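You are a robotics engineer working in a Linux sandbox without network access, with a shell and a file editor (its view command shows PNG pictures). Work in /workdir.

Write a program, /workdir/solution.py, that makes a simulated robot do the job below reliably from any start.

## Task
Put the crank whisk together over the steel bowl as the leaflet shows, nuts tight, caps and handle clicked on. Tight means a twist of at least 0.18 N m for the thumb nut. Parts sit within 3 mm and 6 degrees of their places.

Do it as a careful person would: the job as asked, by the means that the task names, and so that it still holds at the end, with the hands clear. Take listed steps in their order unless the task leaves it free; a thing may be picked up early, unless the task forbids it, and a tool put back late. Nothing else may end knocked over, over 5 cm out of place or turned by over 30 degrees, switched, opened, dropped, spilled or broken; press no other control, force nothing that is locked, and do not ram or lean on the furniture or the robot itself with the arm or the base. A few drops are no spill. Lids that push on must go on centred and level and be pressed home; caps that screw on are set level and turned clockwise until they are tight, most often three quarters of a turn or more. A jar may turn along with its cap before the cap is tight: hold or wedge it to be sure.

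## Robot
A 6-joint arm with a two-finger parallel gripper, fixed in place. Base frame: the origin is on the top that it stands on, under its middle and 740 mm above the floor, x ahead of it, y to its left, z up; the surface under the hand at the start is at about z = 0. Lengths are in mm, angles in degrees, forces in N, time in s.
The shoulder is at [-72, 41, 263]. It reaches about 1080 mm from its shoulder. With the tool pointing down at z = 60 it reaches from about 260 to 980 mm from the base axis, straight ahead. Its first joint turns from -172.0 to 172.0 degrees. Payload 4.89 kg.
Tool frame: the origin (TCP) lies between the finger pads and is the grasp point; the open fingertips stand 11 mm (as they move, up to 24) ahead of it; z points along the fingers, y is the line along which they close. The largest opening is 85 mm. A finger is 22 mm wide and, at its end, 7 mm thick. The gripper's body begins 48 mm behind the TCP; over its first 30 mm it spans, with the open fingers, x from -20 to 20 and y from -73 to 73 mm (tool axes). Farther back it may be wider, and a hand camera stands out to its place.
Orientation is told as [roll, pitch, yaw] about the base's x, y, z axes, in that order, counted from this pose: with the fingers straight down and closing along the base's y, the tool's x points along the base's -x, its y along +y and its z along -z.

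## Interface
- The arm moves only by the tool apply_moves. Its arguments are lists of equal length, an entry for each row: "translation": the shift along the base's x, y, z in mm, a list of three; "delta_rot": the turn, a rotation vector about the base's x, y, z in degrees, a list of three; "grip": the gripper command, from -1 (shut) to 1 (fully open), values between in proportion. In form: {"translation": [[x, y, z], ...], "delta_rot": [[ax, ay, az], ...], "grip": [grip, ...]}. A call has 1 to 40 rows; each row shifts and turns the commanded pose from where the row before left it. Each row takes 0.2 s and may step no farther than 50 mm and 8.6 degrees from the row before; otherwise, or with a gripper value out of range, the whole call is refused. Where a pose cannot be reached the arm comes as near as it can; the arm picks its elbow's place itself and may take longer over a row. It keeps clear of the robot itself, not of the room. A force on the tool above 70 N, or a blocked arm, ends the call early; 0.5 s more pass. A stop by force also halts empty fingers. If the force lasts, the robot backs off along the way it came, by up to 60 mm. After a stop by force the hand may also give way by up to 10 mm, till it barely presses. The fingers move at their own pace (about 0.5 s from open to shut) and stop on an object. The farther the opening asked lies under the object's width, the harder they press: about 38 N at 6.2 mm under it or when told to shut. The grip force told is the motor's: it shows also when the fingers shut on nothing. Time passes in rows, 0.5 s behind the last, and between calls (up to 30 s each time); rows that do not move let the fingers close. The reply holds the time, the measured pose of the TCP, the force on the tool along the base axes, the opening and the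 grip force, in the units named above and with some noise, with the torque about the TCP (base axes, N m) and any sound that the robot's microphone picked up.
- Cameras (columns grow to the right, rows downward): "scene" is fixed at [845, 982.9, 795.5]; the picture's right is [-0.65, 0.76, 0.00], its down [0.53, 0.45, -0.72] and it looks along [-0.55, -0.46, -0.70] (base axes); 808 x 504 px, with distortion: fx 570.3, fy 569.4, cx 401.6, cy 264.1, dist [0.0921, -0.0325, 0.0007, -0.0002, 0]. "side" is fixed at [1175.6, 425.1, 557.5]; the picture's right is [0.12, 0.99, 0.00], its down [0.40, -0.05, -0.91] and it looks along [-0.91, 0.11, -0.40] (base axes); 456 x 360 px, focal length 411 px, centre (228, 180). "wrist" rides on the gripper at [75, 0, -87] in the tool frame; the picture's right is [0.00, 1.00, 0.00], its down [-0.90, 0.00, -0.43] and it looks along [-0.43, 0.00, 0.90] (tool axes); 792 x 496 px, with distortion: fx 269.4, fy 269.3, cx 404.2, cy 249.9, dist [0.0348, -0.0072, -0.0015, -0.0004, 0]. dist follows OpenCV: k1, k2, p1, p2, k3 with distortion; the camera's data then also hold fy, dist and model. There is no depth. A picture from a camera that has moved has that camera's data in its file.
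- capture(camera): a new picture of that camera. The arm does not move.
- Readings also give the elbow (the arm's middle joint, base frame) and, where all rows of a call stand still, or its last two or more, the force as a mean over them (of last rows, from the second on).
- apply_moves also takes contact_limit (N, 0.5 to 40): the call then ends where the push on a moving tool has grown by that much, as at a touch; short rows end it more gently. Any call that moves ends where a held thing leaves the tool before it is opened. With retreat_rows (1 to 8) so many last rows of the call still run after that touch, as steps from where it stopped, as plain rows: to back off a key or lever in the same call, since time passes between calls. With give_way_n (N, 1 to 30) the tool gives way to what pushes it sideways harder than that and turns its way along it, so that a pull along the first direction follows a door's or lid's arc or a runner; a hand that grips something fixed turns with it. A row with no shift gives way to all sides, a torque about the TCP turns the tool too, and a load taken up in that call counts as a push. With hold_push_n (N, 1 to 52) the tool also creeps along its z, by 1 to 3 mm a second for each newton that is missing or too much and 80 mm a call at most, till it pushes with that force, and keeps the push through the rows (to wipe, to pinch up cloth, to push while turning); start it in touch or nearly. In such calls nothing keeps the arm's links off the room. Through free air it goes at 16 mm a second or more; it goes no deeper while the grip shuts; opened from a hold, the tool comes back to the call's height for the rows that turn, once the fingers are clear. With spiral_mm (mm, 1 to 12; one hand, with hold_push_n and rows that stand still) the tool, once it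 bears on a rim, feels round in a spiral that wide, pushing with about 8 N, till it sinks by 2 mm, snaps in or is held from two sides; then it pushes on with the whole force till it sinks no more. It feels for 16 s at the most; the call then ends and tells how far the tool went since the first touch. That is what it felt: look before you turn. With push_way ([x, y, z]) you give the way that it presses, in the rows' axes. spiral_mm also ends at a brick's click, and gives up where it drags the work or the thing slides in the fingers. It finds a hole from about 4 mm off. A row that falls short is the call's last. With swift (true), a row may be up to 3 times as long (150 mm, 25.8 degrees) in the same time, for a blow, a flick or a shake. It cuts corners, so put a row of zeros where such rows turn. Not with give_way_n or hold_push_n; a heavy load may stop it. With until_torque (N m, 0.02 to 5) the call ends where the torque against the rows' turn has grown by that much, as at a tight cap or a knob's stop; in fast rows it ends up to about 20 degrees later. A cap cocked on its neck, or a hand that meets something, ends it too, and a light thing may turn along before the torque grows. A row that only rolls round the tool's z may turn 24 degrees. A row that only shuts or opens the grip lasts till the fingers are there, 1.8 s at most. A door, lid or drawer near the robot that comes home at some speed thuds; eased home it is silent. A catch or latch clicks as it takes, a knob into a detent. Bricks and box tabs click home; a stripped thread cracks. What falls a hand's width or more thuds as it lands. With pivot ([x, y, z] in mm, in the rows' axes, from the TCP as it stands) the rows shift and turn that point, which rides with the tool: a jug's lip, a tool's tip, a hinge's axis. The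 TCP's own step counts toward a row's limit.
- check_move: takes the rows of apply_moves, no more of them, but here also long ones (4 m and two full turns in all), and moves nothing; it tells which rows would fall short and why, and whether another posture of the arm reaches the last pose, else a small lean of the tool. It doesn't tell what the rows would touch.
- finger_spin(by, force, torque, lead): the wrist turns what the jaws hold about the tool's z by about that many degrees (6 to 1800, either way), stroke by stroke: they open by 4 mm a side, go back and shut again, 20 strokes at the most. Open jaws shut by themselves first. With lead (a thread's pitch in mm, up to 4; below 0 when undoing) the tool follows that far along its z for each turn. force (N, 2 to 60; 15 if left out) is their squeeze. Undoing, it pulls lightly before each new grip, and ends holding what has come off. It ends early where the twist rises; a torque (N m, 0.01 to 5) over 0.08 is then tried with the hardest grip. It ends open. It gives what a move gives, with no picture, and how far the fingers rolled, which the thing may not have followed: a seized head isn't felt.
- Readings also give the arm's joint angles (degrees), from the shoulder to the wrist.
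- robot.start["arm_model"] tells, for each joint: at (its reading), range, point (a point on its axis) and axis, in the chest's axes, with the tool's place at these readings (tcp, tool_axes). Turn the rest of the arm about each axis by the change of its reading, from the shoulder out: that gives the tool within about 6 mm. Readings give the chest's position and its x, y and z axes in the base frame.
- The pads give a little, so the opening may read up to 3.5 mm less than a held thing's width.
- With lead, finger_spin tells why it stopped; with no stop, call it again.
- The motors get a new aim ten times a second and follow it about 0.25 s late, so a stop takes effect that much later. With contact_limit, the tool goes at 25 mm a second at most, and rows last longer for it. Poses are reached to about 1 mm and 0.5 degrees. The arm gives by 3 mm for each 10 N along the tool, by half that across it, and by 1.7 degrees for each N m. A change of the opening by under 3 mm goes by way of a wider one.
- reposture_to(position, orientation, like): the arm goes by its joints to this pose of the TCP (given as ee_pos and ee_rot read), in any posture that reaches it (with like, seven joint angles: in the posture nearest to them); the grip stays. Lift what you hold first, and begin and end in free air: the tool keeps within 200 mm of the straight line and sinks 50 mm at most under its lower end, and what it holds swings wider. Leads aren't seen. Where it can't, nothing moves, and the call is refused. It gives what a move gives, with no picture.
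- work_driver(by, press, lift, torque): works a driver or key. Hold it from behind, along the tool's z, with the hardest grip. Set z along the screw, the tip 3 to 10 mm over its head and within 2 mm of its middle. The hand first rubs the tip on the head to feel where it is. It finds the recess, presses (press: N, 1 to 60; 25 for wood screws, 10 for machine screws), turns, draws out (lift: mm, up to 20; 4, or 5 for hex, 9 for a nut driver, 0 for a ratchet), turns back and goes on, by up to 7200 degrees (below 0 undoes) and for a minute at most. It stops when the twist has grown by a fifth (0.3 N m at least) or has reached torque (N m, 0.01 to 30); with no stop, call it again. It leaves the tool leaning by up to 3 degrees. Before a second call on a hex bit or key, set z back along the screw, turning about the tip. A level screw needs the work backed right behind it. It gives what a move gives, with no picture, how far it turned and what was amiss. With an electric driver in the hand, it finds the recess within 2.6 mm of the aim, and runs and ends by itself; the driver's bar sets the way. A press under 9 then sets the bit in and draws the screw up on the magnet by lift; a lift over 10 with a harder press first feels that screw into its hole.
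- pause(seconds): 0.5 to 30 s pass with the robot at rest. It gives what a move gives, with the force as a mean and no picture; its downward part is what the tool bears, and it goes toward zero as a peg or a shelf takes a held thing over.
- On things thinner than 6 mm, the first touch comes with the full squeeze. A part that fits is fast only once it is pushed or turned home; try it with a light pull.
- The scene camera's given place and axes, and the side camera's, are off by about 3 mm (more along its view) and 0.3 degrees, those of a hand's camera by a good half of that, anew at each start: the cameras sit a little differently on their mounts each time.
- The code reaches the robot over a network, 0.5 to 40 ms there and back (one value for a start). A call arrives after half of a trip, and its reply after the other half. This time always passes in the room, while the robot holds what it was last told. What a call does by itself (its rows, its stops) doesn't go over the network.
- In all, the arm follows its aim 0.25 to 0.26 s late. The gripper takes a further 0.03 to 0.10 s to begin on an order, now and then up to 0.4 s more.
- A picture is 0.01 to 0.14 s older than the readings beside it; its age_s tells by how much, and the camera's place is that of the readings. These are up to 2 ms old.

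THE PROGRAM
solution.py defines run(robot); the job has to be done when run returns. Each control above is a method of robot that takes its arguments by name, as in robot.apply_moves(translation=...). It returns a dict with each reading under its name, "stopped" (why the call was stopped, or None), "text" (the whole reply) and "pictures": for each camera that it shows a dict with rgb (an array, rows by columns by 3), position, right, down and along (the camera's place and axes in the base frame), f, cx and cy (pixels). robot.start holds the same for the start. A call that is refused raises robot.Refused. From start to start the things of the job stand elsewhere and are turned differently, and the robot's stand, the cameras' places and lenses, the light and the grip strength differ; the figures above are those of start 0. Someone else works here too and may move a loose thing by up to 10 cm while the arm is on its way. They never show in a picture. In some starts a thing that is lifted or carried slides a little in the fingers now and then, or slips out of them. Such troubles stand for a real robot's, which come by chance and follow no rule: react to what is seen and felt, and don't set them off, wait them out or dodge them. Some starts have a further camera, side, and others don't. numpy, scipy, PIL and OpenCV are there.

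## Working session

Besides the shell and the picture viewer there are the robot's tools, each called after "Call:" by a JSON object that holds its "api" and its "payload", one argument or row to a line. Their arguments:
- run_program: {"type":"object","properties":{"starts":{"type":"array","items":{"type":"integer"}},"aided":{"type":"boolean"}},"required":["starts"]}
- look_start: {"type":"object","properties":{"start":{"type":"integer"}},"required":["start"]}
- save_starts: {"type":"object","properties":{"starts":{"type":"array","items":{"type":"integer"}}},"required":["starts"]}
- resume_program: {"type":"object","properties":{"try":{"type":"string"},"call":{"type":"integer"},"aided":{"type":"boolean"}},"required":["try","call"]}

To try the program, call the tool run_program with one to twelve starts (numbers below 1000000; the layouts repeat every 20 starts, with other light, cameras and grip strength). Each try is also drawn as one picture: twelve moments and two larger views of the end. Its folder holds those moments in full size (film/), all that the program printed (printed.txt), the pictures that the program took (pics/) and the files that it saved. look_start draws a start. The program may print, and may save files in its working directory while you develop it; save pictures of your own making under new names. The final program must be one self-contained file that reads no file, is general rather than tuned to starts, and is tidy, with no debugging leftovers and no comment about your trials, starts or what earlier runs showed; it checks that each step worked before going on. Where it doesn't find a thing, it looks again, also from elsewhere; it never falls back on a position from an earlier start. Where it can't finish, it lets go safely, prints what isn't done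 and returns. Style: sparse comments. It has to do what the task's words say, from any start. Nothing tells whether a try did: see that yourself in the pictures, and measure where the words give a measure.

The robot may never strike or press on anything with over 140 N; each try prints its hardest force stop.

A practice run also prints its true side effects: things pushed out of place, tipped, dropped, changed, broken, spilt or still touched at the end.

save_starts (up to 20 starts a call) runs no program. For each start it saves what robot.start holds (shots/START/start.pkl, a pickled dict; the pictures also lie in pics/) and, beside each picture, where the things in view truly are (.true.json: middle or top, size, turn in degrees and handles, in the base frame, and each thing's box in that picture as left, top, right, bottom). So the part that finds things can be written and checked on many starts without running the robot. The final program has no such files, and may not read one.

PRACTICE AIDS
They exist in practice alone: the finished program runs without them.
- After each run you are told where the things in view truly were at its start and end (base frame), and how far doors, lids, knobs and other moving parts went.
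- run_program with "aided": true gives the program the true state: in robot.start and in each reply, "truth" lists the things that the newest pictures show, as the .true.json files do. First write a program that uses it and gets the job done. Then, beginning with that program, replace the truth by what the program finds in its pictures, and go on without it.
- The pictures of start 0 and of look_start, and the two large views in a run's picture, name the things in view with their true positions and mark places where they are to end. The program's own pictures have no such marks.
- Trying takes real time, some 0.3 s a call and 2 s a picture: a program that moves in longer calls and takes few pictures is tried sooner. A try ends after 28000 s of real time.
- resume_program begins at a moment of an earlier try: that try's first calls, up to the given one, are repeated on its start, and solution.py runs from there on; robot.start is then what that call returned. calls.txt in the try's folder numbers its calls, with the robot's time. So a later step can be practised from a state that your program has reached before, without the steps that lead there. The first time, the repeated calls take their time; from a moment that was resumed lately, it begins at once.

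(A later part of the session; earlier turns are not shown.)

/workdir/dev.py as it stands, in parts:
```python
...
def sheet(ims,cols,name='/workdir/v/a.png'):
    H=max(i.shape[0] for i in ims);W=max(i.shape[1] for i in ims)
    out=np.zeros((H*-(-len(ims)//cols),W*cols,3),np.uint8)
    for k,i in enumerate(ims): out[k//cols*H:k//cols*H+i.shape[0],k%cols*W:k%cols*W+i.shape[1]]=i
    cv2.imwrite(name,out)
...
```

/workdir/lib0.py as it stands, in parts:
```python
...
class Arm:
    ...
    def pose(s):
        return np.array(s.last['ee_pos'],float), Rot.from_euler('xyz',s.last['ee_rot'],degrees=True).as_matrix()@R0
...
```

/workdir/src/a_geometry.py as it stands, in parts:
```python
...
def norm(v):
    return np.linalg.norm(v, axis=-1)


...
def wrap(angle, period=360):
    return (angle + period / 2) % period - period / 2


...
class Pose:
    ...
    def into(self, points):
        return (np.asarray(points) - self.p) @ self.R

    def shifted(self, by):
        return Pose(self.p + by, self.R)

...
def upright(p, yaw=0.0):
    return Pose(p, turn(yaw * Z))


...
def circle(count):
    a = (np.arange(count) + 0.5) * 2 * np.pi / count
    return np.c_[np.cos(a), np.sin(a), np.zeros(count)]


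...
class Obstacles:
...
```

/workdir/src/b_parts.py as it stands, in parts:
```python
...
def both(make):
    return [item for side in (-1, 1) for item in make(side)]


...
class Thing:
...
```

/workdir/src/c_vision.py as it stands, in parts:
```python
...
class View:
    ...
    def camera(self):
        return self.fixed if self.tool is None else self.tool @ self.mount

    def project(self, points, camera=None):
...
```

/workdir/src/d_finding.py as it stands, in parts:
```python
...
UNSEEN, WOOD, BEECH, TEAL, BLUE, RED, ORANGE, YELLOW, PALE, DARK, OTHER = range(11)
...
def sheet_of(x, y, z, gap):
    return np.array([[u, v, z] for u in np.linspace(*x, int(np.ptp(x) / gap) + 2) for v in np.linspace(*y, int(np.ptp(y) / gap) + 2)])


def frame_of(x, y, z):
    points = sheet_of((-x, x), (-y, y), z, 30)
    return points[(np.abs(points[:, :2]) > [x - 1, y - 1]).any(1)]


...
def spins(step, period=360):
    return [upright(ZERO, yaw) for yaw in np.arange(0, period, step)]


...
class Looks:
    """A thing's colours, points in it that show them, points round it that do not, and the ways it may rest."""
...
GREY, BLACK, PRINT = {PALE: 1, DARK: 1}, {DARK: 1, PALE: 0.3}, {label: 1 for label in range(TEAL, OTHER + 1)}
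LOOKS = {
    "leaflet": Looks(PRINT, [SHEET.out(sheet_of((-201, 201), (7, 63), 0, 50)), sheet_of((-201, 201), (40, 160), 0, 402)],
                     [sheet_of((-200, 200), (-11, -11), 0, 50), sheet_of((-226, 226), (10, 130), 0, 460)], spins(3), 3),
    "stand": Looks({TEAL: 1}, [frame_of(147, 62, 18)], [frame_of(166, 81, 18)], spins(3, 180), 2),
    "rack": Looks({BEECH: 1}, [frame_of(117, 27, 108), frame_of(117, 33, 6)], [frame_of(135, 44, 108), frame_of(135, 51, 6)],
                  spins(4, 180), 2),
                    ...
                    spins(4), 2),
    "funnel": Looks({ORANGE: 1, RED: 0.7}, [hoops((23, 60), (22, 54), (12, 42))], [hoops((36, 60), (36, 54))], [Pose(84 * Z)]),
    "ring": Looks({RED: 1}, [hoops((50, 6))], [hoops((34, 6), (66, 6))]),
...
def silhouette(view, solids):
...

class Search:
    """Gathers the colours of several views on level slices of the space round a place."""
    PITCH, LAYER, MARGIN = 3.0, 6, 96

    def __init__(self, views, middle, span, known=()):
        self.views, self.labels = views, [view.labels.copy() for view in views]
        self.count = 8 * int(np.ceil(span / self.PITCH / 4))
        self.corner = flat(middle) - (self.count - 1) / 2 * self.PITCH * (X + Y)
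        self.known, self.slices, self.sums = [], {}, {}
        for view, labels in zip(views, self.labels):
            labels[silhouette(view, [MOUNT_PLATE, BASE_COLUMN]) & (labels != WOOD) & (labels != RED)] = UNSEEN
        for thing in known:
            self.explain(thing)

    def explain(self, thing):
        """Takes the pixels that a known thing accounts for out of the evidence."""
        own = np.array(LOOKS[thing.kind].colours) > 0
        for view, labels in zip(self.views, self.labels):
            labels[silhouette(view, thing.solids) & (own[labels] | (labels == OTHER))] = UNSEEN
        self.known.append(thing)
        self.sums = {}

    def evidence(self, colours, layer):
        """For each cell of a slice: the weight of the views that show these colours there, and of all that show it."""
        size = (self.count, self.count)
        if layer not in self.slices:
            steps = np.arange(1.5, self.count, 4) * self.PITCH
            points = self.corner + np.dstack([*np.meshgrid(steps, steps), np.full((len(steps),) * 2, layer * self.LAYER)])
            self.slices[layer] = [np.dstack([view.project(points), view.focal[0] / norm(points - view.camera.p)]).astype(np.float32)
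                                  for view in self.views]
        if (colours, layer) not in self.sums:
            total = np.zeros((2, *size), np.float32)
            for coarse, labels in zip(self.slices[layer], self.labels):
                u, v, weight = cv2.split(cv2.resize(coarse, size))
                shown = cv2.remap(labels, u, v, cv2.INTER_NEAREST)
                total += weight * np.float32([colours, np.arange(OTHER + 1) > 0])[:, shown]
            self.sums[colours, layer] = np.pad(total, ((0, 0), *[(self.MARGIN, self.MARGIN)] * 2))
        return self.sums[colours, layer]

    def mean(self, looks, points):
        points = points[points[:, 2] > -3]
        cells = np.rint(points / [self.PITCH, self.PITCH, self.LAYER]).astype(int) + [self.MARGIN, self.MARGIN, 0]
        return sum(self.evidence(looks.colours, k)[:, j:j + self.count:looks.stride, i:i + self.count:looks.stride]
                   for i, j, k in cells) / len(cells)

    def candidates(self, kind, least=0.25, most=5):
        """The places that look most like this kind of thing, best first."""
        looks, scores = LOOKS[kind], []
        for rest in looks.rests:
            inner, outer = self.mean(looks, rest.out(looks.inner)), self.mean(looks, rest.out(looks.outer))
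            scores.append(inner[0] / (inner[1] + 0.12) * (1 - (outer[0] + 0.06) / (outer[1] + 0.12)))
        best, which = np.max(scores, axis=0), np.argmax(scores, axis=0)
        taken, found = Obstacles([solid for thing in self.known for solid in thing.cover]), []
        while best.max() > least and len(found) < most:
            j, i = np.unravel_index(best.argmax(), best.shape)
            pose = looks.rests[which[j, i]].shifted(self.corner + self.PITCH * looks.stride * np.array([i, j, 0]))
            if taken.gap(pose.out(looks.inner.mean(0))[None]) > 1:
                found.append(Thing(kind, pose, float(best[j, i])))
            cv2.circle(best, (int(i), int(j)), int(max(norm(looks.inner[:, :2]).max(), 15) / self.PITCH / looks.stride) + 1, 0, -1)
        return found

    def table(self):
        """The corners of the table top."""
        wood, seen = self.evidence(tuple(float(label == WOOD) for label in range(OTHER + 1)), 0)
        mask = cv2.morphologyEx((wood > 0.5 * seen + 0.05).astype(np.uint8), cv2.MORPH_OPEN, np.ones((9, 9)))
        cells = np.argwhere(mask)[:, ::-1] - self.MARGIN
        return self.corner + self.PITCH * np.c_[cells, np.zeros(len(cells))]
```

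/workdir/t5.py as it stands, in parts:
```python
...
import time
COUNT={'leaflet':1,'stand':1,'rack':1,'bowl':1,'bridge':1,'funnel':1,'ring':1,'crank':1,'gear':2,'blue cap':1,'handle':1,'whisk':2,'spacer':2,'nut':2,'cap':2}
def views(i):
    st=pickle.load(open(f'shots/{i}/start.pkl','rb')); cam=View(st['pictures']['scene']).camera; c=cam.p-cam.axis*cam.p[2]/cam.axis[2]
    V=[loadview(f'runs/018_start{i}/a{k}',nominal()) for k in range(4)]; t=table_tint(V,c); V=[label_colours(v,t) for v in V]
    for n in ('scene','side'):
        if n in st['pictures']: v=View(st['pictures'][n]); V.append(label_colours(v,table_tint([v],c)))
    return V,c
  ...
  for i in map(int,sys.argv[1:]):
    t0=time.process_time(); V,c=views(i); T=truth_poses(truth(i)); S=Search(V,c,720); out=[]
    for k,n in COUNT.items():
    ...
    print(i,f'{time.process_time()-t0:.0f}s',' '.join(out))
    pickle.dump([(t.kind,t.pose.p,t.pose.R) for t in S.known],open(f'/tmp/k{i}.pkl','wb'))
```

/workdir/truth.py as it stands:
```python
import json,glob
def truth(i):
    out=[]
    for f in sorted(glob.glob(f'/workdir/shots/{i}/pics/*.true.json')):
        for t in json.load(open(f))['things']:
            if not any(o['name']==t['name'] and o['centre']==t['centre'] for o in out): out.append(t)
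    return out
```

```bash
cd /workdir; python - <<'E'
p='/workdir/src/d_finding.py'; s=open(p).read()
a=s.index('class Search:')
s=s[:a]+'''class Search:
    """Gathers the colours of several views on level slices of the space over a rectangle of the table."""
    PITCH, LAYER, MARGIN = 3.0, 6, 96

    def __init__(self, views, frame, half, known=()):
        self.views, self.labels = views, [view.labels.copy() for view in views]
        self.size = 8 * np.ceil(np.array(half) / self.PITCH / 4).astype(int)
        self.frame = frame @ Pose(np.r_[-(self.size - 1) / 2 * self.PITCH, 0])
        self.known, self.slices, self.sums = [], {}, {}
        for view, labels in zip(views, self.labels):
            labels[silhouette(view, [MOUNT_PLATE, BASE_COLUMN]) & (labels != WOOD) & (labels != RED)] = UNSEEN
        for thing in known:
            self.explain(thing)

    def explain(self, thing):
        """Takes the pixels that a known thing accounts for out of the evidence."""
        own = (np.array(LOOKS[thing.kind].colours) > 0) | (np.arange(OTHER + 1) == OTHER)
        for view, labels in zip(self.views, self.labels):
            mask = silhouette(view, thing.solids)
            labels[mask] *= ~own[labels[mask]]
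        self.known.append(thing)
        self.sums = {}

    def evidence(self, colours, layer):
        """For each cell of a slice: the weight of the views that show these colours there, and of all that show it."""
        if layer not in self.slices:
            x, y = np.meshgrid(*[np.arange(1.5, count, 4) * self.PITCH for count in self.size])
            points = self.frame.out(np.dstack([x, y, np.full(x.shape, layer * self.LAYER)]))
            self.slices[layer] = [np.float32([*view.project(points).transpose(2, 0, 1), view.focal[0] / norm(points - view.camera.p)])
                                  for view in self.views]
        if (colours, layer) not in self.sums:
            tables = np.pad(np.float32([colours, np.arange(OTHER + 1) > 0]), ((0, 0), (0, 255 - OTHER)))
            total = np.zeros((2, *self.size[::-1]), np.float32)
            for coarse, labels in zip(self.slices[layer], self.labels):
                u, v, weight = (cv2.resize(layer_map, tuple(self.size)) for layer_map in coarse)
                shown = cv2.remap(labels, u, v, cv2.INTER_NEAREST)
                total += [weight * cv2.LUT(shown, table) for table in tables]
            self.sums[colours, layer] = np.pad(total, ((0, 0), *[(self.MARGIN, self.MARGIN)] * 2))
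        return self.sums[colours, layer]

    def mean(self, looks, points):
        cells = np.rint(points[points[:, 2] > -3] / [self.PITCH, self.PITCH, self.LAYER]).astype(int) + [self.MARGIN, self.MARGIN, 0]
        return sum(self.evidence(looks.colours, k)[:, j:j + self.size[1]:looks.stride, i:i + self.size[0]:looks.stride]
                   for i, j, k in cells) / len(cells)

    def candidates(self, kind, least=0.2, most=4, allowed=lambda thing: True):
        """The places that look most like this kind of thing, best first."""
        looks, scores = LOOKS[kind], []
        for rest in looks.rests:
            inner, outer = self.mean(looks, rest.out(looks.inner)), self.mean(looks, rest.out(looks.outer))
            scores.append(inner[0] / (inner[1] + 0.06) - (outer[0] + 0.05) / (outer[1] + 0.06))
        best, which = np.max(scores, axis=0), np.argmax(scores, axis=0)
        taken, found = Obstacles([solid for thing in self.known for solid in thing.cover]), []
        while best.max() > least and len(found) < most:
            j, i = np.unravel_index(best.argmax(), best.shape)
            thing = Thing(kind, self.frame @ looks.rests[which[j, i]].shifted(self.PITCH * looks.stride * np.array([i, j, 0])), best[j, i])
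            if taken.gap(thing.pose.out(looks.inner.mean(0))[None]) > 1 and allowed(thing):
                found.append(thing)
            cv2.circle(best, (int(i), int(j)), int(max(norm(looks.inner[:, :2]).max(), 15) / self.PITCH / looks.stride) + 1, 0, -1)
        return found

    def table(self):
        """The middle and the half sizes of the table top."""
        wood, seen = self.evidence(tuple(float(label == WOOD) for label in range(OTHER + 1)), 0)
        mask = cv2.morphologyEx((wood > 0.6 * seen + 0.05).astype(np.uint8), cv2.MORPH_OPEN, np.ones((9, 9)))
        _, patches, stats, _ = cv2.connectedComponentsWithStats(mask)
        cells = np.argwhere(patches == 1 + stats[1:, cv2.CC_STAT_AREA].argmax())[:, ::-1] - self.MARGIN
        middle, size, angle = cv2.minAreaRect(np.float32(cells * self.PITCH))
        return self.frame @ upright([*middle, 0], angle), np.array(size) / 2
'''
open(p,'w').write(s)
p='t5.py'; s=open(p).read()
s=s.replace("S=Search(V,c,720); out=[]","F,h=Search(V,Pose(c),(950,950)).table(); S=Search(V,F,h); out=[]")
s=s.replace("    pickle.dump(","    L=S.known[0].pose; L,m=fit(SHAPES['leaflet'],L,V[:4],SLIDE_TURN,search=10); print('   table',2*h,wrap(F.yaw-L.yaw,90).round(1),round(m,2),L.into(F.p),L.into(SHOULDER))\n    pickle.dump(")
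open(p,'w').write(s)
E
(python t5.py 0 1 2 3 4 > /tmp/o1 & python t5.py 5 6 7 8 9 > /tmp/o2; wait); cat /tmp/o1 /tmp/o2
```

```text
0 9s leaflet:0.69(0.66) stand:0.87/5(0.36) rack:0.50(0.24) bowl:0.52/3(0.31) bridge:0.78/2(0.46) funnel:0.43/6(0.29) ring:0.88/4(0.19) crank:0.68/3(0.34) gear:0.85/2 gear:0.56/6 blue cap:0.92 handle:0.70(0.35) whisk:0.57/4 whisk:0.50/119(0.49)!!! spacer:0.71/3 spacer:0.69/2(0.45) nut:0.84/3 nut:0.75/2(0.40) cap:0.94/3 cap:0.86/2(0.47)
   table [1359.75  860.82] 1.8 0.82 [  -2.82 -238.18    0.  ] [-345.13 -600.18  263.  ]
1 9s leaflet:0.74(0.74) stand:0.89/3(0.34) rack:0.49(0.32) bowl:0.49/3(0.34) bridge:0.80/5(0.42) funnel:0.59/3(0.35) ring:0.74/3(0.21) crank:0.78/7(0.29) gear:0.88/3 gear:0.80/5(0.21) blue cap:0.82 handle:0.74(0.36) whisk:0.55/392!!! whisk:0.48/1(0.44) spacer:0.64/3 spacer:0.62/2(0.45) nut:0.85/2 nut:0.46/3(0.43) cap:0.81/4 cap:0.81/3(0.37)
   table [1176.  864.] -0.7 0.8 [-117.42 -218.99    0.  ] [-366.33 -534.71  263.  ]
2 10s leaflet:0.79(0.77) stand:0.89/6(0.34) rack:0.60(0.23) bowl:0.45/2(0.28) bridge:0.79/2(0.37) funnel:0.47/3(0.38) ring:0.78/7(0.20) crank:0.82/3(0.33) gear:0.90/3 gear:0.86/4 blue cap:0.79(0.22) handle:0.71(0.41) whisk:0.54/177!!! whisk:0.54/248(0.52)!!! spacer:0.69/2 spacer:0.60/0(0.51) nut:0.62/3 nut:0.62/1(0.45) cap:0.81/1 cap:0.75/3(0.40)
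   table [ 859.71 1357.11] 0.3 0.57 [-488.67 -432.28    0.  ] [-828.59 -715.56  263.  ]
3 9s leaflet:0.81(0.79) stand:0.87/3(0.33) rack:0.40(0.29) bowl:0.46/6(0.38) bridge:0.76/5(0.53) funnel:0.63/4(0.39) ring:0.90/3(0.24) crank:0.59/5(0.18) gear:0.86/3 gear:0.84/1(0.16) blue cap:- handle:0.76(0.19) whisk:0.50/215!!! whisk:0.50/4(0.47) spacer:0.75/3 spacer:0.50/152(0.45)!!! nut:0.85/5 nut:0.70/3(0.48) cap:0.84/1 cap:0.33/144(0.25)!!!
   table [ 790.35 1121.93] -20.5 0.31 [ -30.18 -509.96    0.  ] [-222.77 -320.24  263.  ]
4 11s leaflet:0.82(0.76) stand:0.83/6(0.33) rack:0.46(0.27) bowl:0.46/4(0.34) bridge:0.80/0(0.44) funnel:0.59/1(0.41) ring:0.79/3(0.16) crank:0.73/6(0.23) gear:0.92/2 gear:0.78/6 blue cap:0.84 handle:0.56(0.42) whisk:0.51/7 whisk:0.51/187(0.49)!!! spacer:0.61/5 spacer:0.53/4(0.49) nut:0.96/2 nut:0.85/1(0.64) cap:0.88/1 cap:0.46/555(0.31)!!!
   table [ 884.14 1351.94] 2.0 0.62 [   6.99 -247.14    0.  ] [-334.73 -530.    263.  ]
5 9s leaflet:0.84(0.74) stand:0.87/6(0.34) rack:0.41(0.21) bowl:0.52/5(0.42) bridge:0.78/3(0.51) funnel:0.39/6(0.28) ring:0.66/6(0.19) crank:0.85/4(0.32) gear:0.93/6 gear:0.87/5(0.17) blue cap:0.81(0.20) handle:0.62(0.37) whisk:0.55/8 whisk:0.53/174(0.53)!!! spacer:0.62/222!!! spacer:0.54/4(0.51) nut:0.78/4 nut:0.68/5(0.44) cap:0.78/5 cap:0.77/5(0.56)
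   table [ 814.54 1357.56] -20.2 0.39 [ -19.2  -295.19    0.  ] [ 312.61 -186.71  263.  ]
6 10s leaflet:0.78(0.74) stand:0.92/6(0.34) rack:0.50(0.28) bowl:0.58/2(0.30) bridge:0.79/5(0.46) funnel:0.65/3(0.42) ring:0.92/3(0.21) crank:0.85/1(0.23) gear:0.92/2 gear:0.91/2(0.46) blue cap:0.86 handle:0.74(0.43) whisk:0.60/289!!! whisk:0.59/2(0.58) spacer:0.81/1 spacer:0.71/2(0.58) nut:0.90/1 nut:0.65/4(0.34) cap:0.92/2 cap:0.78/1(0.55)
   table [ 861.26 1340.67] 0.4 0.67 [   6.45 -229.54    0.  ] [-392.23 -468.25  263.  ]
7 10s leaflet:0.71(0.69) stand:0.66/7(0.23) rack:0.38(0.24) bowl:0.51/3(0.34) bridge:0.71/4(0.39) funnel:0.68/4(0.33) ring:0.70/0(0.18) crank:0.66/1(0.38) gear:0.79/2 gear:0.71/5(0.17) blue cap:0.60 handle:0.66 whisk:0.45/560!!! whisk:0.43/553(0.42)!!! spacer:0.55/4 spacer:0.45/274(0.38)!!! nut:0.74/4 nut:0.71/2(0.32) cap:0.65/5 cap:0.60/5(0.47)
   table [ 790.05 1351.97] -14.8 0.05 [-108.66 -615.46    0.  ] [-243.76 -277.92  263.  ]
8 10s leaflet:0.78(0.70) stand:0.85/4(0.31) rack:0.39(0.26) bowl:0.36/2(0.33) bridge:0.79/2(0.48) funnel:0.69/3(0.26) ring:0.84/1(0.18) crank:0.84/1(0.27) gear:0.92/0 gear:0.90/1 blue cap:0.85 handle:0.67(0.26) whisk:0.60/247!!! whisk:0.56/5(0.55) spacer:0.67/2 spacer:0.65/3(0.54) nut:0.83/2 nut:0.83/5(0.39) cap:0.87/1 cap:0.85/4(0.48)
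   table [1338.15  852.53] 0.7 0.6 [  -0.5  -235.53    0.  ] [-378.6  -559.76  263.  ]
9 11s leaflet:0.78(0.77) stand:0.78/4(0.29) rack:0.48(0.34) bowl:0.55/4(0.32) bridge:0.78/3(0.41) funnel:0.65/4(0.40) ring:0.86/2(0.21) crank:0.80/4(0.25) gear:0.77/1 gear:0.70/3 blue cap:0.81 handle:0.74(0.58) whisk:0.59/3 whisk:0.53/432(0.49)!!! spacer:0.80/2 spacer:0.66/1(0.42) nut:0.67/3 nut:0.65/1(0.37) cap:0.85/3 cap:0.83/4(0.51)
   table [1354.72  853.46] -1.2 0.57 [ -39.82 -210.52    0.  ] [-417.72 -383.42  263.  ]
```

```bash
cd /workdir
cat lib1.py steps1.py | cut -c1-260; tail -n 45 runs/017_start1/calls.txt | cut -c1-200
```

```text
import sys; sys.path.insert(0,'/workdir')
import lib0
from lib0 import Arm, tool, G, Rv, tip
from dev import *
M=mount1()
def now(s): return Pose(*s.pose())
def view(s,name):
    s.snap(name); return loadview(name,M)
def creep(s,goal,tol=0.45,n=12,axes=(1,1,0)):
    E=[]; bias=[]
    for i in range(n):
        c=now(s); d=(goal.p-c.p)*axes; E.append(round(float(norm(d)),1)); bias.append(c.p-s.p)
        if norm(d)<tol: break
        t=goal.p-np.sum(bias,0)/(len(bias)+2)-s.p
        if np.abs(t).max()<.35: t=t+0.3*heading(137*i)+0.3*Z*(-1)**i
        s.rows([t],[turn_vector(goal.R@s.R.T)],[s.g])
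    print('   creep',E,turn_vector(goal.R@now(s).R.T))
def at(s,goal,w=None,safe=260,fine=True):
    s.over(goal.p,goal.R,w,safe)
    if fine: creep(s,goal)
def lookat(s,c,yaw,name,dist=170,lean=0,safe=260,w=None):
    R=tool(yaw,lean); cam=Pose(ZERO,R)@M; p=np.asarray(c,float)-dist*(turn(8*cam.R[:,0])@cam.axis)-cam.p
    s.over(p,R,w,safe); return s.view(name)
for f in (now,view,creep,at,lookat): setattr(Arm,f.__name__,f)
def show(name,view,items,**k): cv2.imwrite(name+'.png',overlay(view,[(SHAPES[a],b) for a,b in items],size=500,**k))
from lib1 import *
S=upright([381.17,289.12,0],3.89)
def inhand(a,kind,H,name,ways=SHIFT,**k):
    v=a.view(name); q,m=fit(SHAPES[kind],v.tool@H,[v],ways,creases=True,search=2,**k); H2=v.tool.inverse()@q
    print('   in hand',kind,H.p,H2.p,turn_vector(H2.R@H.R.T),round(m,2)); show(name,v,[(kind,q)],creases=True); return H2
def pick(a,kind,P,z,yaw,w,name,ways=SHIFT):
    a.at(Pose(P.p+z*Z,tool(yaw)),w); a.grip(0); a.say(kind); H=a.now().inverse()@P
    a.by([0,0,60],step=10); return inhand(a,kind,H,name,ways)
def put(a,H,p,yaw,**k):
    goal=Pose(p,tool(yaw)@H.R)@H.inverse(); a.at(goal,**k)
def base(a):
    u,v=S.R[:,0],S.R[:,1]
    c=np.array([128.8,257.8,0.]); d=heading(110)
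    a.at(Pose(c+d*50+30*Z,tool(20)),35); a.grip(0); a.say('ring')
    a.at(Pose(S.p+v*50+57*Z,tool(4))); a.push(6,8); a.say('ring down')
    a.grip(25); a.by([0,0,100]); a.tr('ring')
    c=np.array([-3.5,488,0.]); d=heading(-60); L=Rv([-12,0,0])
    a.at(Pose(c+d*98.5+103*Z,tool(30)@L),40); a.grip(0); a.by([0,0,20],step=4,hold=3)
    a.at(Pose(S.p-v*98.5+140*Z,tool(4)@L),safe=290); a.push(5,12,push_way=[0,0,-1]); a.say('bowl down')
    a.grip(30); a.by([0,-10,100]); a.tr('steel')
    for k,(c,sg) in enumerate((([650.2,276.8,0.],1),([657.3,331.1,0.],-1))):
        H=pick(a,'spacer',upright(c),44,90,40,f'sp{k}')
        put(a,H,S.out([128*sg,0,161]),94); a.push(8,spiral_mm=4); a.say('spiral'); print((a.now()@H).p)
        a.grip(30); a.by([0,0,100]); a.tr('spacer')
    H=pick(a,'bridge',upright([406.3,414.63,0],0.29),27,-89.71,62,'bh',SLIDE_TURN)
    a.at(S.shifted(161*Z)@H.inverse()); a.push(8,spiral_mm=3); a.say('spiral'); print((a.now()@H).p); a.tr('bridge')
    a.grip(62); a.by([0,0,100],step=15); a.tr('bridge'); a.snap('br5')
def nut(a,c,sg,k,yaw=90):
    H=pick(a,'nut',upright(c),28,yaw,50,f'nh{k}')
    put(a,H,S.out([128*sg,0,161]),94)
    a.push(6,spiral_mm=3); a.say('spiral'); print((a.now()@H).p)
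    for i in range(4):
        a.last=a.r.finger_spin(by=1800,force=15,torque=0.28,lead=1.25); a.sync(); a.say('spin')
        if 'rose' in a.last['text']: break
    a.g=G(a.last['grip_width']); a.by([0,0,80]); a.tr('nut')
def whisk(a,p,ax,sg,k):
    ax=unit(np.array(ax)); W=along(p,ax); vs=[a.lookat(W.p,y,f'wl{k}{y}',200,w=85) for y in (0,90)]
    W,m=fit(SHAPES['whisk'],W,vs,np.r_[SHIFT,np.c_[np.zeros((2,3)),W.R[:,:2].T]],search=18,creases=True); ax=W.axis; print('whisk',W.p,ax,m); show(f'wl{k}',vs[0],[('whisk',W)])
    R=tool(bearing(ax),-45+(90-W.tilt)); up=unit(Z-ax*ax[2])
    T=Pose(W.p+30*ax+8.5*up,R)
    a.at(T,36); a.snap(f'w{k}pre'); a.grip(0); a.say('whisk'); H=a.now().inverse()@W
    a.by([0,0,60],step=8); ways=np.r_[SHIFT,np.c_[np.zeros((2,3)),W.R[:,:2].T]]
    H=inhand(a,'whisk',H,f'w{k}a',ways); a.go([700,220,330])
    def goal(z):
        R=tool(94,45); c=np.cross((R@H.R)[:,2],Z); R=turn(np.degrees(c))@R
        return Pose(B.out([42*sg,0,z]),R@H.R)@H.inverse()
    g=goal(200); a.jgo(g.p,g.R); a.by([0,0,-1])
    ways=np.r_[SHIFT,np.eye(6)[3:5]]; H=inhand(a,'whisk',H,f'w{k}b',ways)
    g=goal(120); a.go(g.p,g.R,step=10); a.creep(g); a.snap(f'w{k}c'); a.touch(90,5,4); a.say('in'); print((a.now()@H).p); a.snap(f'w{k}d')
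    a.push(6,spiral_mm=3,push_way=[0,0,-1]); a.say('spiral'); print((a.now()@H).p); a.tr('wire')
    a.grip(24); a.by(-60*a.R[:,2]+20*Z,step=10); a.tr('wire'); a.snap(f'w{k}e')
B=upright([381.3,289.4,133],3.7)
169 390.1 s apply_moves
170 390.2 s capture
171 392.1 s apply_moves
172 396.5 s apply_moves
173 398.8 s apply_moves
174 400.6 s apply_moves
175 401.3 s apply_moves
176 402.1 s apply_moves
177 402.8 s apply_moves
178 403.5 s apply_moves
179 404.3 s apply_moves
180 405.0 s apply_moves
181 405.0 s capture
182 406.0 s apply_moves
183 408.1 s apply_moves
184 408.2 s capture
185 410.2 s apply_moves
186 415.2 s apply_moves
187 415.9 s apply_moves
188 416.0 s capture
189 418.2 s apply_moves
190 418.9 s apply_moves
191 419.7 s apply_moves
192 419.7 s capture
193 425.3 s apply_moves
194 425.3 s capture
195 430.0 s apply_moves
196 430.1 s capture
197 431.0 s apply_moves
198 433.1 s apply_moves
199 433.2 s capture
200 433.2 s capture
201 434.2 s apply_moves
202 438.3 s apply_moves
203 440.1 s apply_moves
204 441.6 s apply_moves
205 441.7 s capture
206 443.4 s apply_moves
207 446.6 s apply_moves
208 448.3 s apply_moves
209 449.9 s apply_moves
210 449.9 s capture
211 451.8 s apply_moves
212 454.8 s apply_moves
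213 457.9 s apply_moves
```

```bash
cd /workdir; python - <<'E'
p='/workdir/src/d_finding.py'; s=open(p).read()
s=s.replace('''[SHEET.out(sheet_of((-201, 201), (7, 63), 0, 50)), sheet_of((-201, 201), (40, 160), 0, 402)],
                     [sheet_of((-200, 200), (-11, -11), 0, 50), sheet_of((-226, 226), (10, 130), 0, 460)], spins(3), 3),''','''[SHEET.out(sheet_of((-201, 201), (7, 63), 0, 60))],
                     [np.outer(np.linspace(-200, 200, 9), X) - 12 * Y, sheet_of((-226, 226), (0, 0), 0, 460),
                      *both(lambda s: [np.outer(np.linspace(10, 60, 4), Y) + 228 * s * X])], spins(3), 3),''')
s=s.replace('''        _, patches, stats, _ = cv2.connectedComponentsWithStats(mask)
        cells = np.argwhere(patches == 1 + stats[1:, cv2.CC_STAT_AREA].argmax())[:, ::-1] - self.MARGIN''','''        _, patches, stats, _ = cv2.connectedComponentsWithStats(cv2.dilate(mask, np.ones((51, 51))))
        cells = np.argwhere(mask & (patches == 1 + stats[1:, cv2.CC_STAT_AREA].argmax()))[:, ::-1] - self.MARGIN''')
open(p,'w').write(s)
E
cat > t6.py <<'E'
from t5 import *
ims=[]
for i in range(10):
    V,c=views(i); F,h=Search(V,Pose(c),(950,950)).table(); S=Search(V,F,h); C=S.candidates('leaflet'); L=C[0].pose
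    L,m=fit(SHAPES['leaflet'],L,V[:4],SLIDE_TURN,search=10); print(i,[round(float(t.score),2) for t in C],'table',2*h,wrap(F.yaw-L.yaw,90).round(1),round(m,2),L.into(F.p),L.into(SHOULDER))
    if i in(0,6):
        for v in (V[4],V[3]):
            im=v.rgb[...,::-1].copy()
            for z in (0,200):
              for y in (190,130):
                for q in v.project(L.out([[x,y,z] for x in range(-700,700,25)])): cv2.circle(im,tuple(q.astype(int).tolist()),1,(255,0,255) if y==190 else (0,255,255),-1)
            ims.append(im)
sheet(ims,2)
E
python t6.py
```

```text
0 [0.71, 0.68, 0.68, 0.65] table [1353.4   878.23] -12.3 0.23 [279.88 -38.33   0.  ] [ 561.43 -443.77  263.  ]
1 [0.74, 0.68, 0.67, 0.65] table [1336.89  866.14] -2.8 0.18 [-216.83  687.76    0.  ] [ 86.18 345.44 263.  ]
2 [0.73, 0.71, 0.7, 0.7] table [ 864.81 1356.16] -0.2 0.4 [ -80.74 -426.51    0.  ] [ 259.6  -142.55  263.  ]
3 [0.73, 0.7, 0.69, 0.68] table [ 884.   1382.21] 2.6 0.69 [  47.76 -235.52    0.  ] [-309.4  -519.31  263.  ]
4 [0.81, 0.74, 0.68, 0.65] table [ 884.14 1351.94] 0.5 0.11 [599.71 440.35   0.  ] [948.74 714.15 263.  ]
5 [0.71, 0.68, 0.66, 0.66] table [ 861.64 1335.82] -30.0 0.29 [54.78  4.97  0.  ] [ 45.62 463.28 263.  ]
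6 [0.8, 0.73, 0.72, 0.7] table [ 861.26 1340.67] -0.2 0.63 [-461.06 -423.12    0.  ] [-862.17 -657.71  263.  ]
7 [0.68, 0.64, 0.63, 0.62] table [ 866.   1350.56] -0.0 0.27 [ 58.13 103.82   0.  ] [-339.44 -121.81  263.  ]
8 [0.72, 0.72, 0.65, 0.61] table [1332.  861.] 2.8 0.23 [ 70.18 119.56   0.  ] [-290.69 -223.86  263.  ]
9 [0.74, 0.72, 0.67, 0.63] table [1354.72  853.46] 0.4 0.44 [-582.33 -423.58    0.  ] [-955.42 -606.62  263.  ]
```

View /workdir/v/a.png

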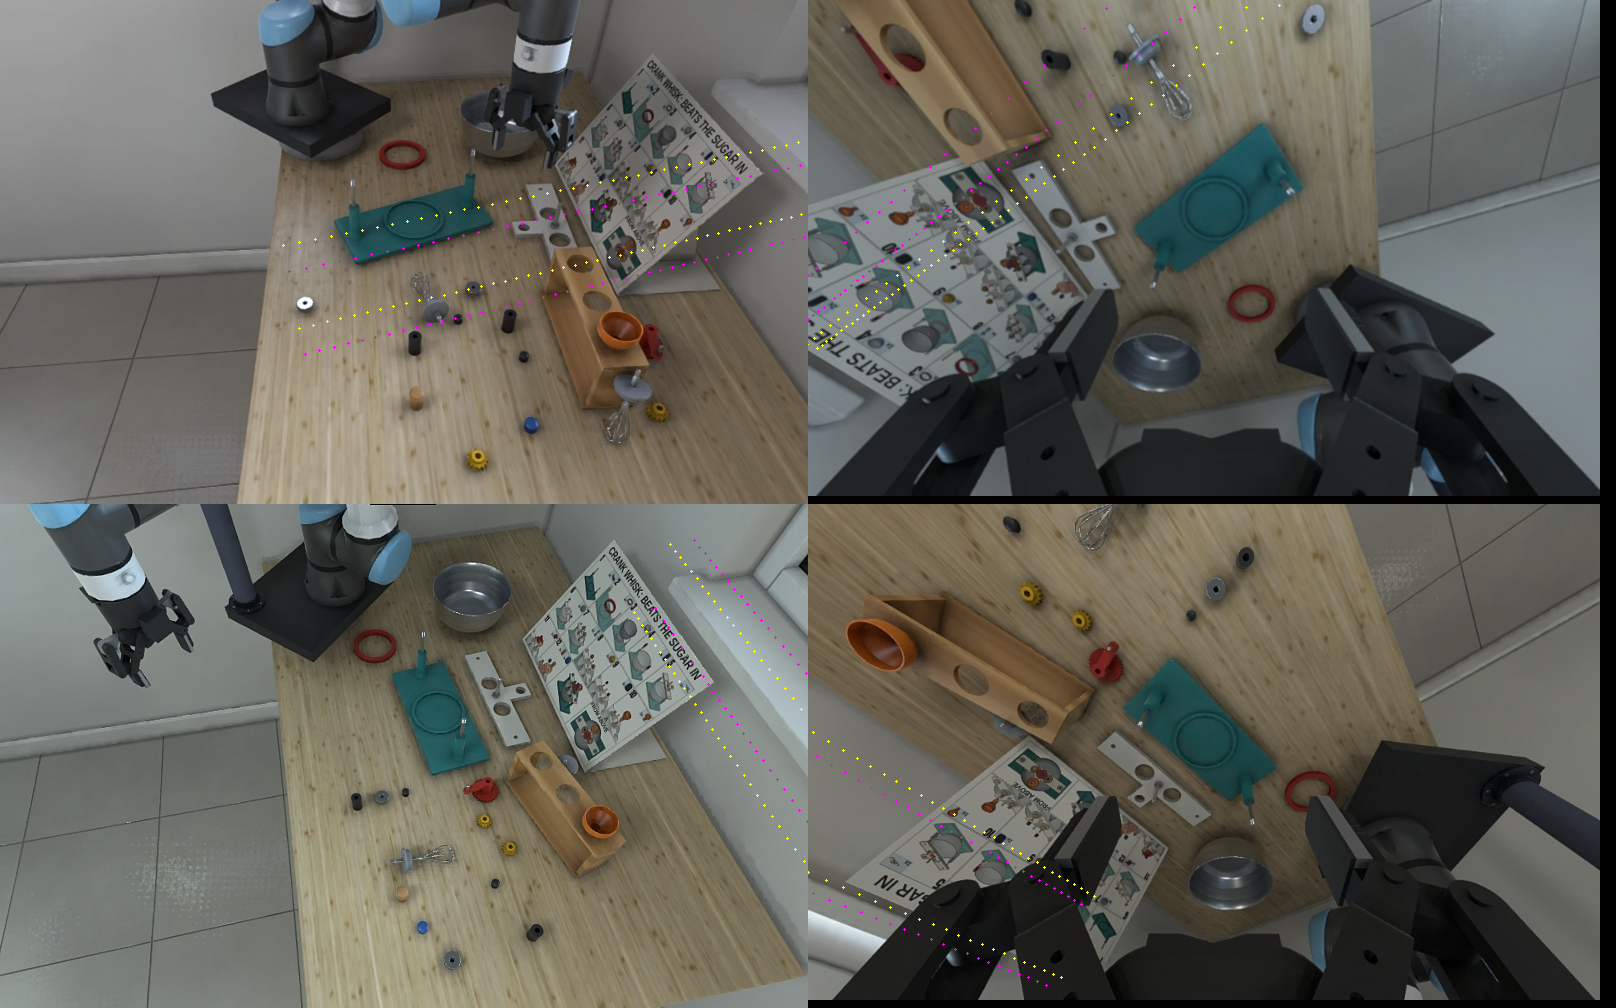

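```bash
cd /workdir; python - <<'E'
p='/workdir/src/d_finding.py'; s=open(p).read()
a=s.index('    "leaflet": Looks('); b=s.index('    "stand": Looks(')
s=s[:a]+s[b:]
s=s.replace('''    "funnel": Looks(''','''    "leaflet": Looks(PRINT, [SHEET.out(sheet_of((-201, 201), (10, 290), 0, 140)), frame_of(201, 85, 0)[::2] + 95 * Y],
                     [np.outer(np.linspace(-200, 200, 9), X) - 12 * Y,
                      *both(lambda s: [np.outer(np.linspace(10, 100, 4), Y) + 226 * s * X])], spins(3), 3),
    "funnel": Looks(''')
s=s.replace('''        """For each cell of a slice: the weight of the views that show these colours there, and of all that show it."""''','''        """For each cell of a slice: the least and the most that the views leave for the share of these colours."""''')
s=s.replace('''            self.sums[colours, layer] = np.pad(total, ((0, 0), *[(self.MARGIN, self.MARGIN)] * 2))''','''            self.sums[colours, layer] = [np.pad((total[0] + 0.08 * doubt) / (total[1] + 0.08), self.MARGIN, constant_values=doubt)
                                         for doubt in (0.0, 0.5)]''')
s=s.replace('''    def mean(self, looks, points):''','''    def mean(self, looks, points, which):''')
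s=s.replace("self.evidence(looks.colours, k)[:, j:j","self.evidence(looks.colours, k)[which][j:j")
s=s.replace('''        looks, scores = LOOKS[kind], []
        for rest in looks.rests:
            inner, outer = self.mean(looks, rest.out(looks.inner)), self.mean(looks, rest.out(looks.outer))
            scores.append(inner[0] / (inner[1] + 0.06) - (outer[0] + 0.05) / (outer[1] + 0.06))
''','''        looks = LOOKS[kind]
        scores = [self.mean(looks, rest.out(looks.inner), 0) - self.mean(looks, rest.out(looks.outer), 1) for rest in looks.rests]
''')
s=s.replace('''        wood, seen = self.evidence(tuple(float(label == WOOD) for label in range(OTHER + 1)), 0)
        mask = cv2.morphologyEx((wood > 0.6 * seen + 0.05)''','''        wood = self.evidence(tuple(float(label == WOOD) for label in range(OTHER + 1)), 0)[0]
        mask = cv2.morphologyEx((wood > 0.55)''')
open(p,'w').write(s)
p='t5.py'; s=open(p).read()
s=s.replace("COUNT={'leaflet':1,'stand':1,'rack':1,'bowl':1,'bridge':1,","COUNT={'stand':1,'rack':1,'bowl':1,'bridge':1,'leaflet':1,").replace("S.known[0].pose","S.known[4].pose")
open(p,'w').write(s)
E
(python t5.py 0 1 2 3 4 > /tmp/o1 & python t5.py 5 6 7 8 9 > /tmp/o2; wait); cat /tmp/o1 /tmp/o2 | sed 's/funnel.*handle/…/'
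```

```text
0 7s stand:0.85/3(0.29) rack:0.50(0.21) bowl:0.49/2(0.21) bridge:0.75/4(0.26) leaflet:0.67(0.51) …:0.70(0.36) whisk:0.57/3 whisk:0.42/105(0.41)!!! spacer:0.71/3 spacer:0.41/90(0.30)!!! nut:0.82/4 nut:0.74/1(0.44) cap:0.84/3 cap:0.43/753(0.41)!!!
   table [1353.4   878.23] 0.1 0.82 [  -9.55 -238.18    0.  ] [-345.02 -600.27  263.  ]
1 8s stand:0.88/2(0.29) rack:0.49(0.22) bowl:0.48/2(0.24) bridge:0.76/4(0.41) leaflet:0.66(0.60) …:0.76 whisk:0.50/2 whisk:0.46/148(0.43)!!! spacer:0.46/100!!! spacer:0.34/215(0.33)!!! nut:0.82/3 nut:0.53/7(0.42) cap:0.41/160!!! cap:0.37/142(0.30)!!!
   table [ 876. 1335.] -15.1 0.23 [-174.39 -173.02    0.  ] [-570.53 -396.55  263.  ]
2 7s stand:0.88/6(0.29) rack:0.60(0.24) bowl:0.42/4(0.24) bridge:0.80/4(0.35) leaflet:0.68(0.63) …:0.68(0.29) whisk:0.51/4 whisk:0.45/265(0.36)!!! spacer:0.76/1 spacer:0.33/253(0.32)!!! nut:0.65/1 nut:0.63/0(0.44) cap:0.79/1 cap:0.24/54(0.20)!!!
   table [ 864.87 1357.63] 17.1 0.22 [ 175.79 -169.63    0.  ] [ -65.42 -542.23  263.  ]
3 8s stand:0.81/3(0.28) rack:0.37(0.17) bowl:0.41/6(0.25) bridge:0.76/2(0.38) leaflet:0.65(0.50) …:0.77(0.19) whisk:0.51/212!!! whisk:0.50/4(0.50) spacer:0.77/4 spacer:0.51/152(0.47)!!! nut:0.86/4 nut:0.73/1(0.38) cap:0.82/2 cap:0.46/437(0.37)!!!
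   table [ 884.   1382.21] 1.7 0.86 [  43.68 -234.23    0.  ] [-317.91 -512.36  263.  ]
4 7s stand:0.85/5(0.29) rack:0.45(0.20) bowl:0.44/8(0.24) bridge:0.78/2(0.39) leaflet:0.68(0.58) …:0.49(0.30) whisk:0.54/7 whisk:0.50/6(0.45) spacer:0.56/6 spacer:0.55/4(0.44) nut:0.96/1 nut:0.85/0(0.31) cap:0.86/0 cap:0.22/648(0.19)!!!
   table [ 888.83 1349.16] 3.1 0.17 [  22.55 -152.43    0.  ] [-312.23 -444.98  263.  ]
5 7s stand:0.85/7(0.30) rack:0.37(0.17) bowl:0.48/9(0.23) bridge:0.80/3(0.35) leaflet:0.64(0.51) …:0.66(0.32) whisk:0.53/7 whisk:0.48/3(0.43) spacer:0.52/7 spacer:0.49/0(0.35) nut:0.77/2 nut:0.65/7(0.37) cap:0.79/4 cap:0.59/3(0.28)
   table [ 861.78 1342.28] -11.4 0.18 [ -40.72 -189.92    0.  ] [-475.68 -343.88  263.  ]
6 8s stand:0.91/6(0.30) rack:0.51(0.20) bowl:0.58/4(0.24) bridge:0.78/5(0.39) leaflet:0.68(0.48) …:0.73(0.36) whisk:0.59/2 whisk:0.43/185(0.39)!!! spacer:0.80/1 spacer:0.71/2(0.59) nut:0.65/4 nut:0.24/260(0.23)!!! cap:0.91/2 cap:0.78/1(0.37)
   table [ 861.26 1340.67] -0.6 0.44 [   0.71 -225.2     0.  ] [-402.06 -456.94  263.  ]
7 7s stand:0.65/6(0.24) rack:0.39(0.16) bowl:0.47/4(0.24) bridge:0.68/1(0.31) leaflet:0.65(0.55) …:0.66 whisk:0.47/10 whisk:0.42/410(0.39)!!! spacer:0.57/5 spacer:0.33/110(0.28)!!! nut:0.32/320!!! nut:0.37/305(0.30)!!! cap:0.66/4 cap:0.55/6(0.42)
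   table [ 869.74 1349.16] -12.4 0.14 [ -53.78 -179.86    0.  ] [-490.04 -317.4   263.  ]
8 7s stand:0.83/4(0.30) rack:0.40(0.15) bowl:0.32/5(0.23) bridge:0.79/4(0.34) leaflet:0.62(0.45) …:0.68 whisk:0.54/5 whisk:0.44/397(0.40)!!! spacer:0.65/5 spacer:0.63/4(0.53) nut:0.80/6 nut:0.31/439(0.27)!!! cap:0.86/3 cap:0.85/1(0.37)
   table [1333.33  862.15] 0.1 0.6 [  -0.5 -234.     0. ] [-378.63 -559.75  263.  ]
9 7s stand:0.78/1(0.25) rack:0.50(0.20) bowl:0.54/3(0.23) bridge:0.77/3(0.37) leaflet:0.68(0.61) …:0.65(0.22) whisk:0.57/6 whisk:0.50/225(0.37)!!! spacer:0.83/0 spacer:0.42/140(0.37)!!! nut:0.66/2 nut:0.59/2(0.36) cap:0.84/4 cap:0.50/317(0.39)!!!
   table [ 858. 1353.] 18.5 0.17 [ 169.98 -142.58    0.  ] [-127.56 -432.4   263.  ]
```

```bash
cd /workdir; python - <<'E'
p='/workdir/src/d_finding.py'; s=open(p).read()
a=s.index('    "leaflet": Looks('); b=s.index('    "funnel": Looks(')
s=s[:a]+'''    "leaflet": Looks(PRINT, [SHEET.out(frame_of(204, 70, 0) + 76 * Y)], [SHEET.out(frame_of(222, 70, 0) + 76 * Y)[[*range(6), *range(-6, 0)]],
                                                                         np.outer(np.linspace(-200, 200, 15), X) - 10 * Y],
                     [upright(ZERO, side + yaw) for side in range(0, 360, 90) for yaw in (-4, -2, 0, 2, 4)], 2),
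'''+s[b:]
open(p,'w').write(s)
E
cat > t6.py <<'E'
from t5 import *
for i in map(int,sys.argv[1:]):
    V,c=views(i); F,h=Search(V,Pose(c),(950,950)).table(); S=Search(V,F,h)
    for k in ('stand','rack','bowl','bridge'): S.explain(S.candidates(k)[0])
    C=S.candidates('leaflet'); L0=L=C[0].pose
    L,m=fit(SHAPES['leaflet'],L,V[:5],SLIDE_TURN,search=15); print(i,[round(float(t.score),2) for t in C],'table',2*h,wrap(F.yaw-L.yaw,90).round(1),round(m,2),L.into(F.p),L.into(L0.p),wrap(L.yaw-L0.yaw).round(1))
E
(python t6.py 0 1 2 3 4 > /tmp/o1 & python t6.py 5 6 7 8 9 > /tmp/o2; wait); cat /tmp/o1 /tmp/o2
```

```text
0 [0.74, 0.38, 0.33, 0.29] table [1353.4   878.23] 0.8 0.65 [  -5.77 -240.38    0.  ] [-1.48 -4.8   0.  ] -0.8
1 [0.77, 0.36, 0.33, 0.31] table [ 876. 1335.] -0.8 0.77 [ -38.08 -219.91    0.  ] [-0.64 -2.9   0.  ] -1.2
2 [0.78, 0.4, 0.37, 0.29] table [ 864.87 1357.63] -1.1 0.57 [  -8.14 -232.56    0.  ] [ 0.61 -9.18  0.  ] 1.1
3 [0.82, 0.34, 0.3, 0.29] table [ 884.   1382.21] 0.6 0.64 [  37.73 -229.05    0.  ] [-2.11  0.05  0.  ] 1.4
4 [0.82, 0.35, 0.34, 0.33] table [ 888.83 1349.16] 1.6 0.53 [   7.52 -246.22    0.  ] [ -0.38 -10.85   0.  ] -1.6
5 [0.7, 0.29, 0.28, 0.27] table [ 861.78 1342.28] -1.7 0.52 [   4.37 -228.67    0.  ] [-2.56 -4.87  0.  ] -0.3
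6 [0.74, 0.31, 0.28, 0.26] table [ 861.26 1340.67] -0.4 0.56 [   2.11 -225.36    0.  ] [ 2.32 -1.86  0.  ] 0.4
7 [0.65, 0.36, 0.33, 0.3] table [ 869.74 1349.16] -0.8 0.49 [  -2.46 -236.1     0.  ] [ 5.24 -0.69  0.  ] -1.2
8 [0.68, 0.33, 0.31, 0.3] table [1333.33  862.15] -0.0 0.46 [  -1.03 -234.2     0.  ] [ 0.6 -4.7  0. ] 0.0
9 [0.77, 0.29, 0.28, 0.27] table [ 858. 1353.] -1.4 0.6 [ -42.27 -211.42    0.  ] [-2.77 -6.82  0.  ] -0.6
```

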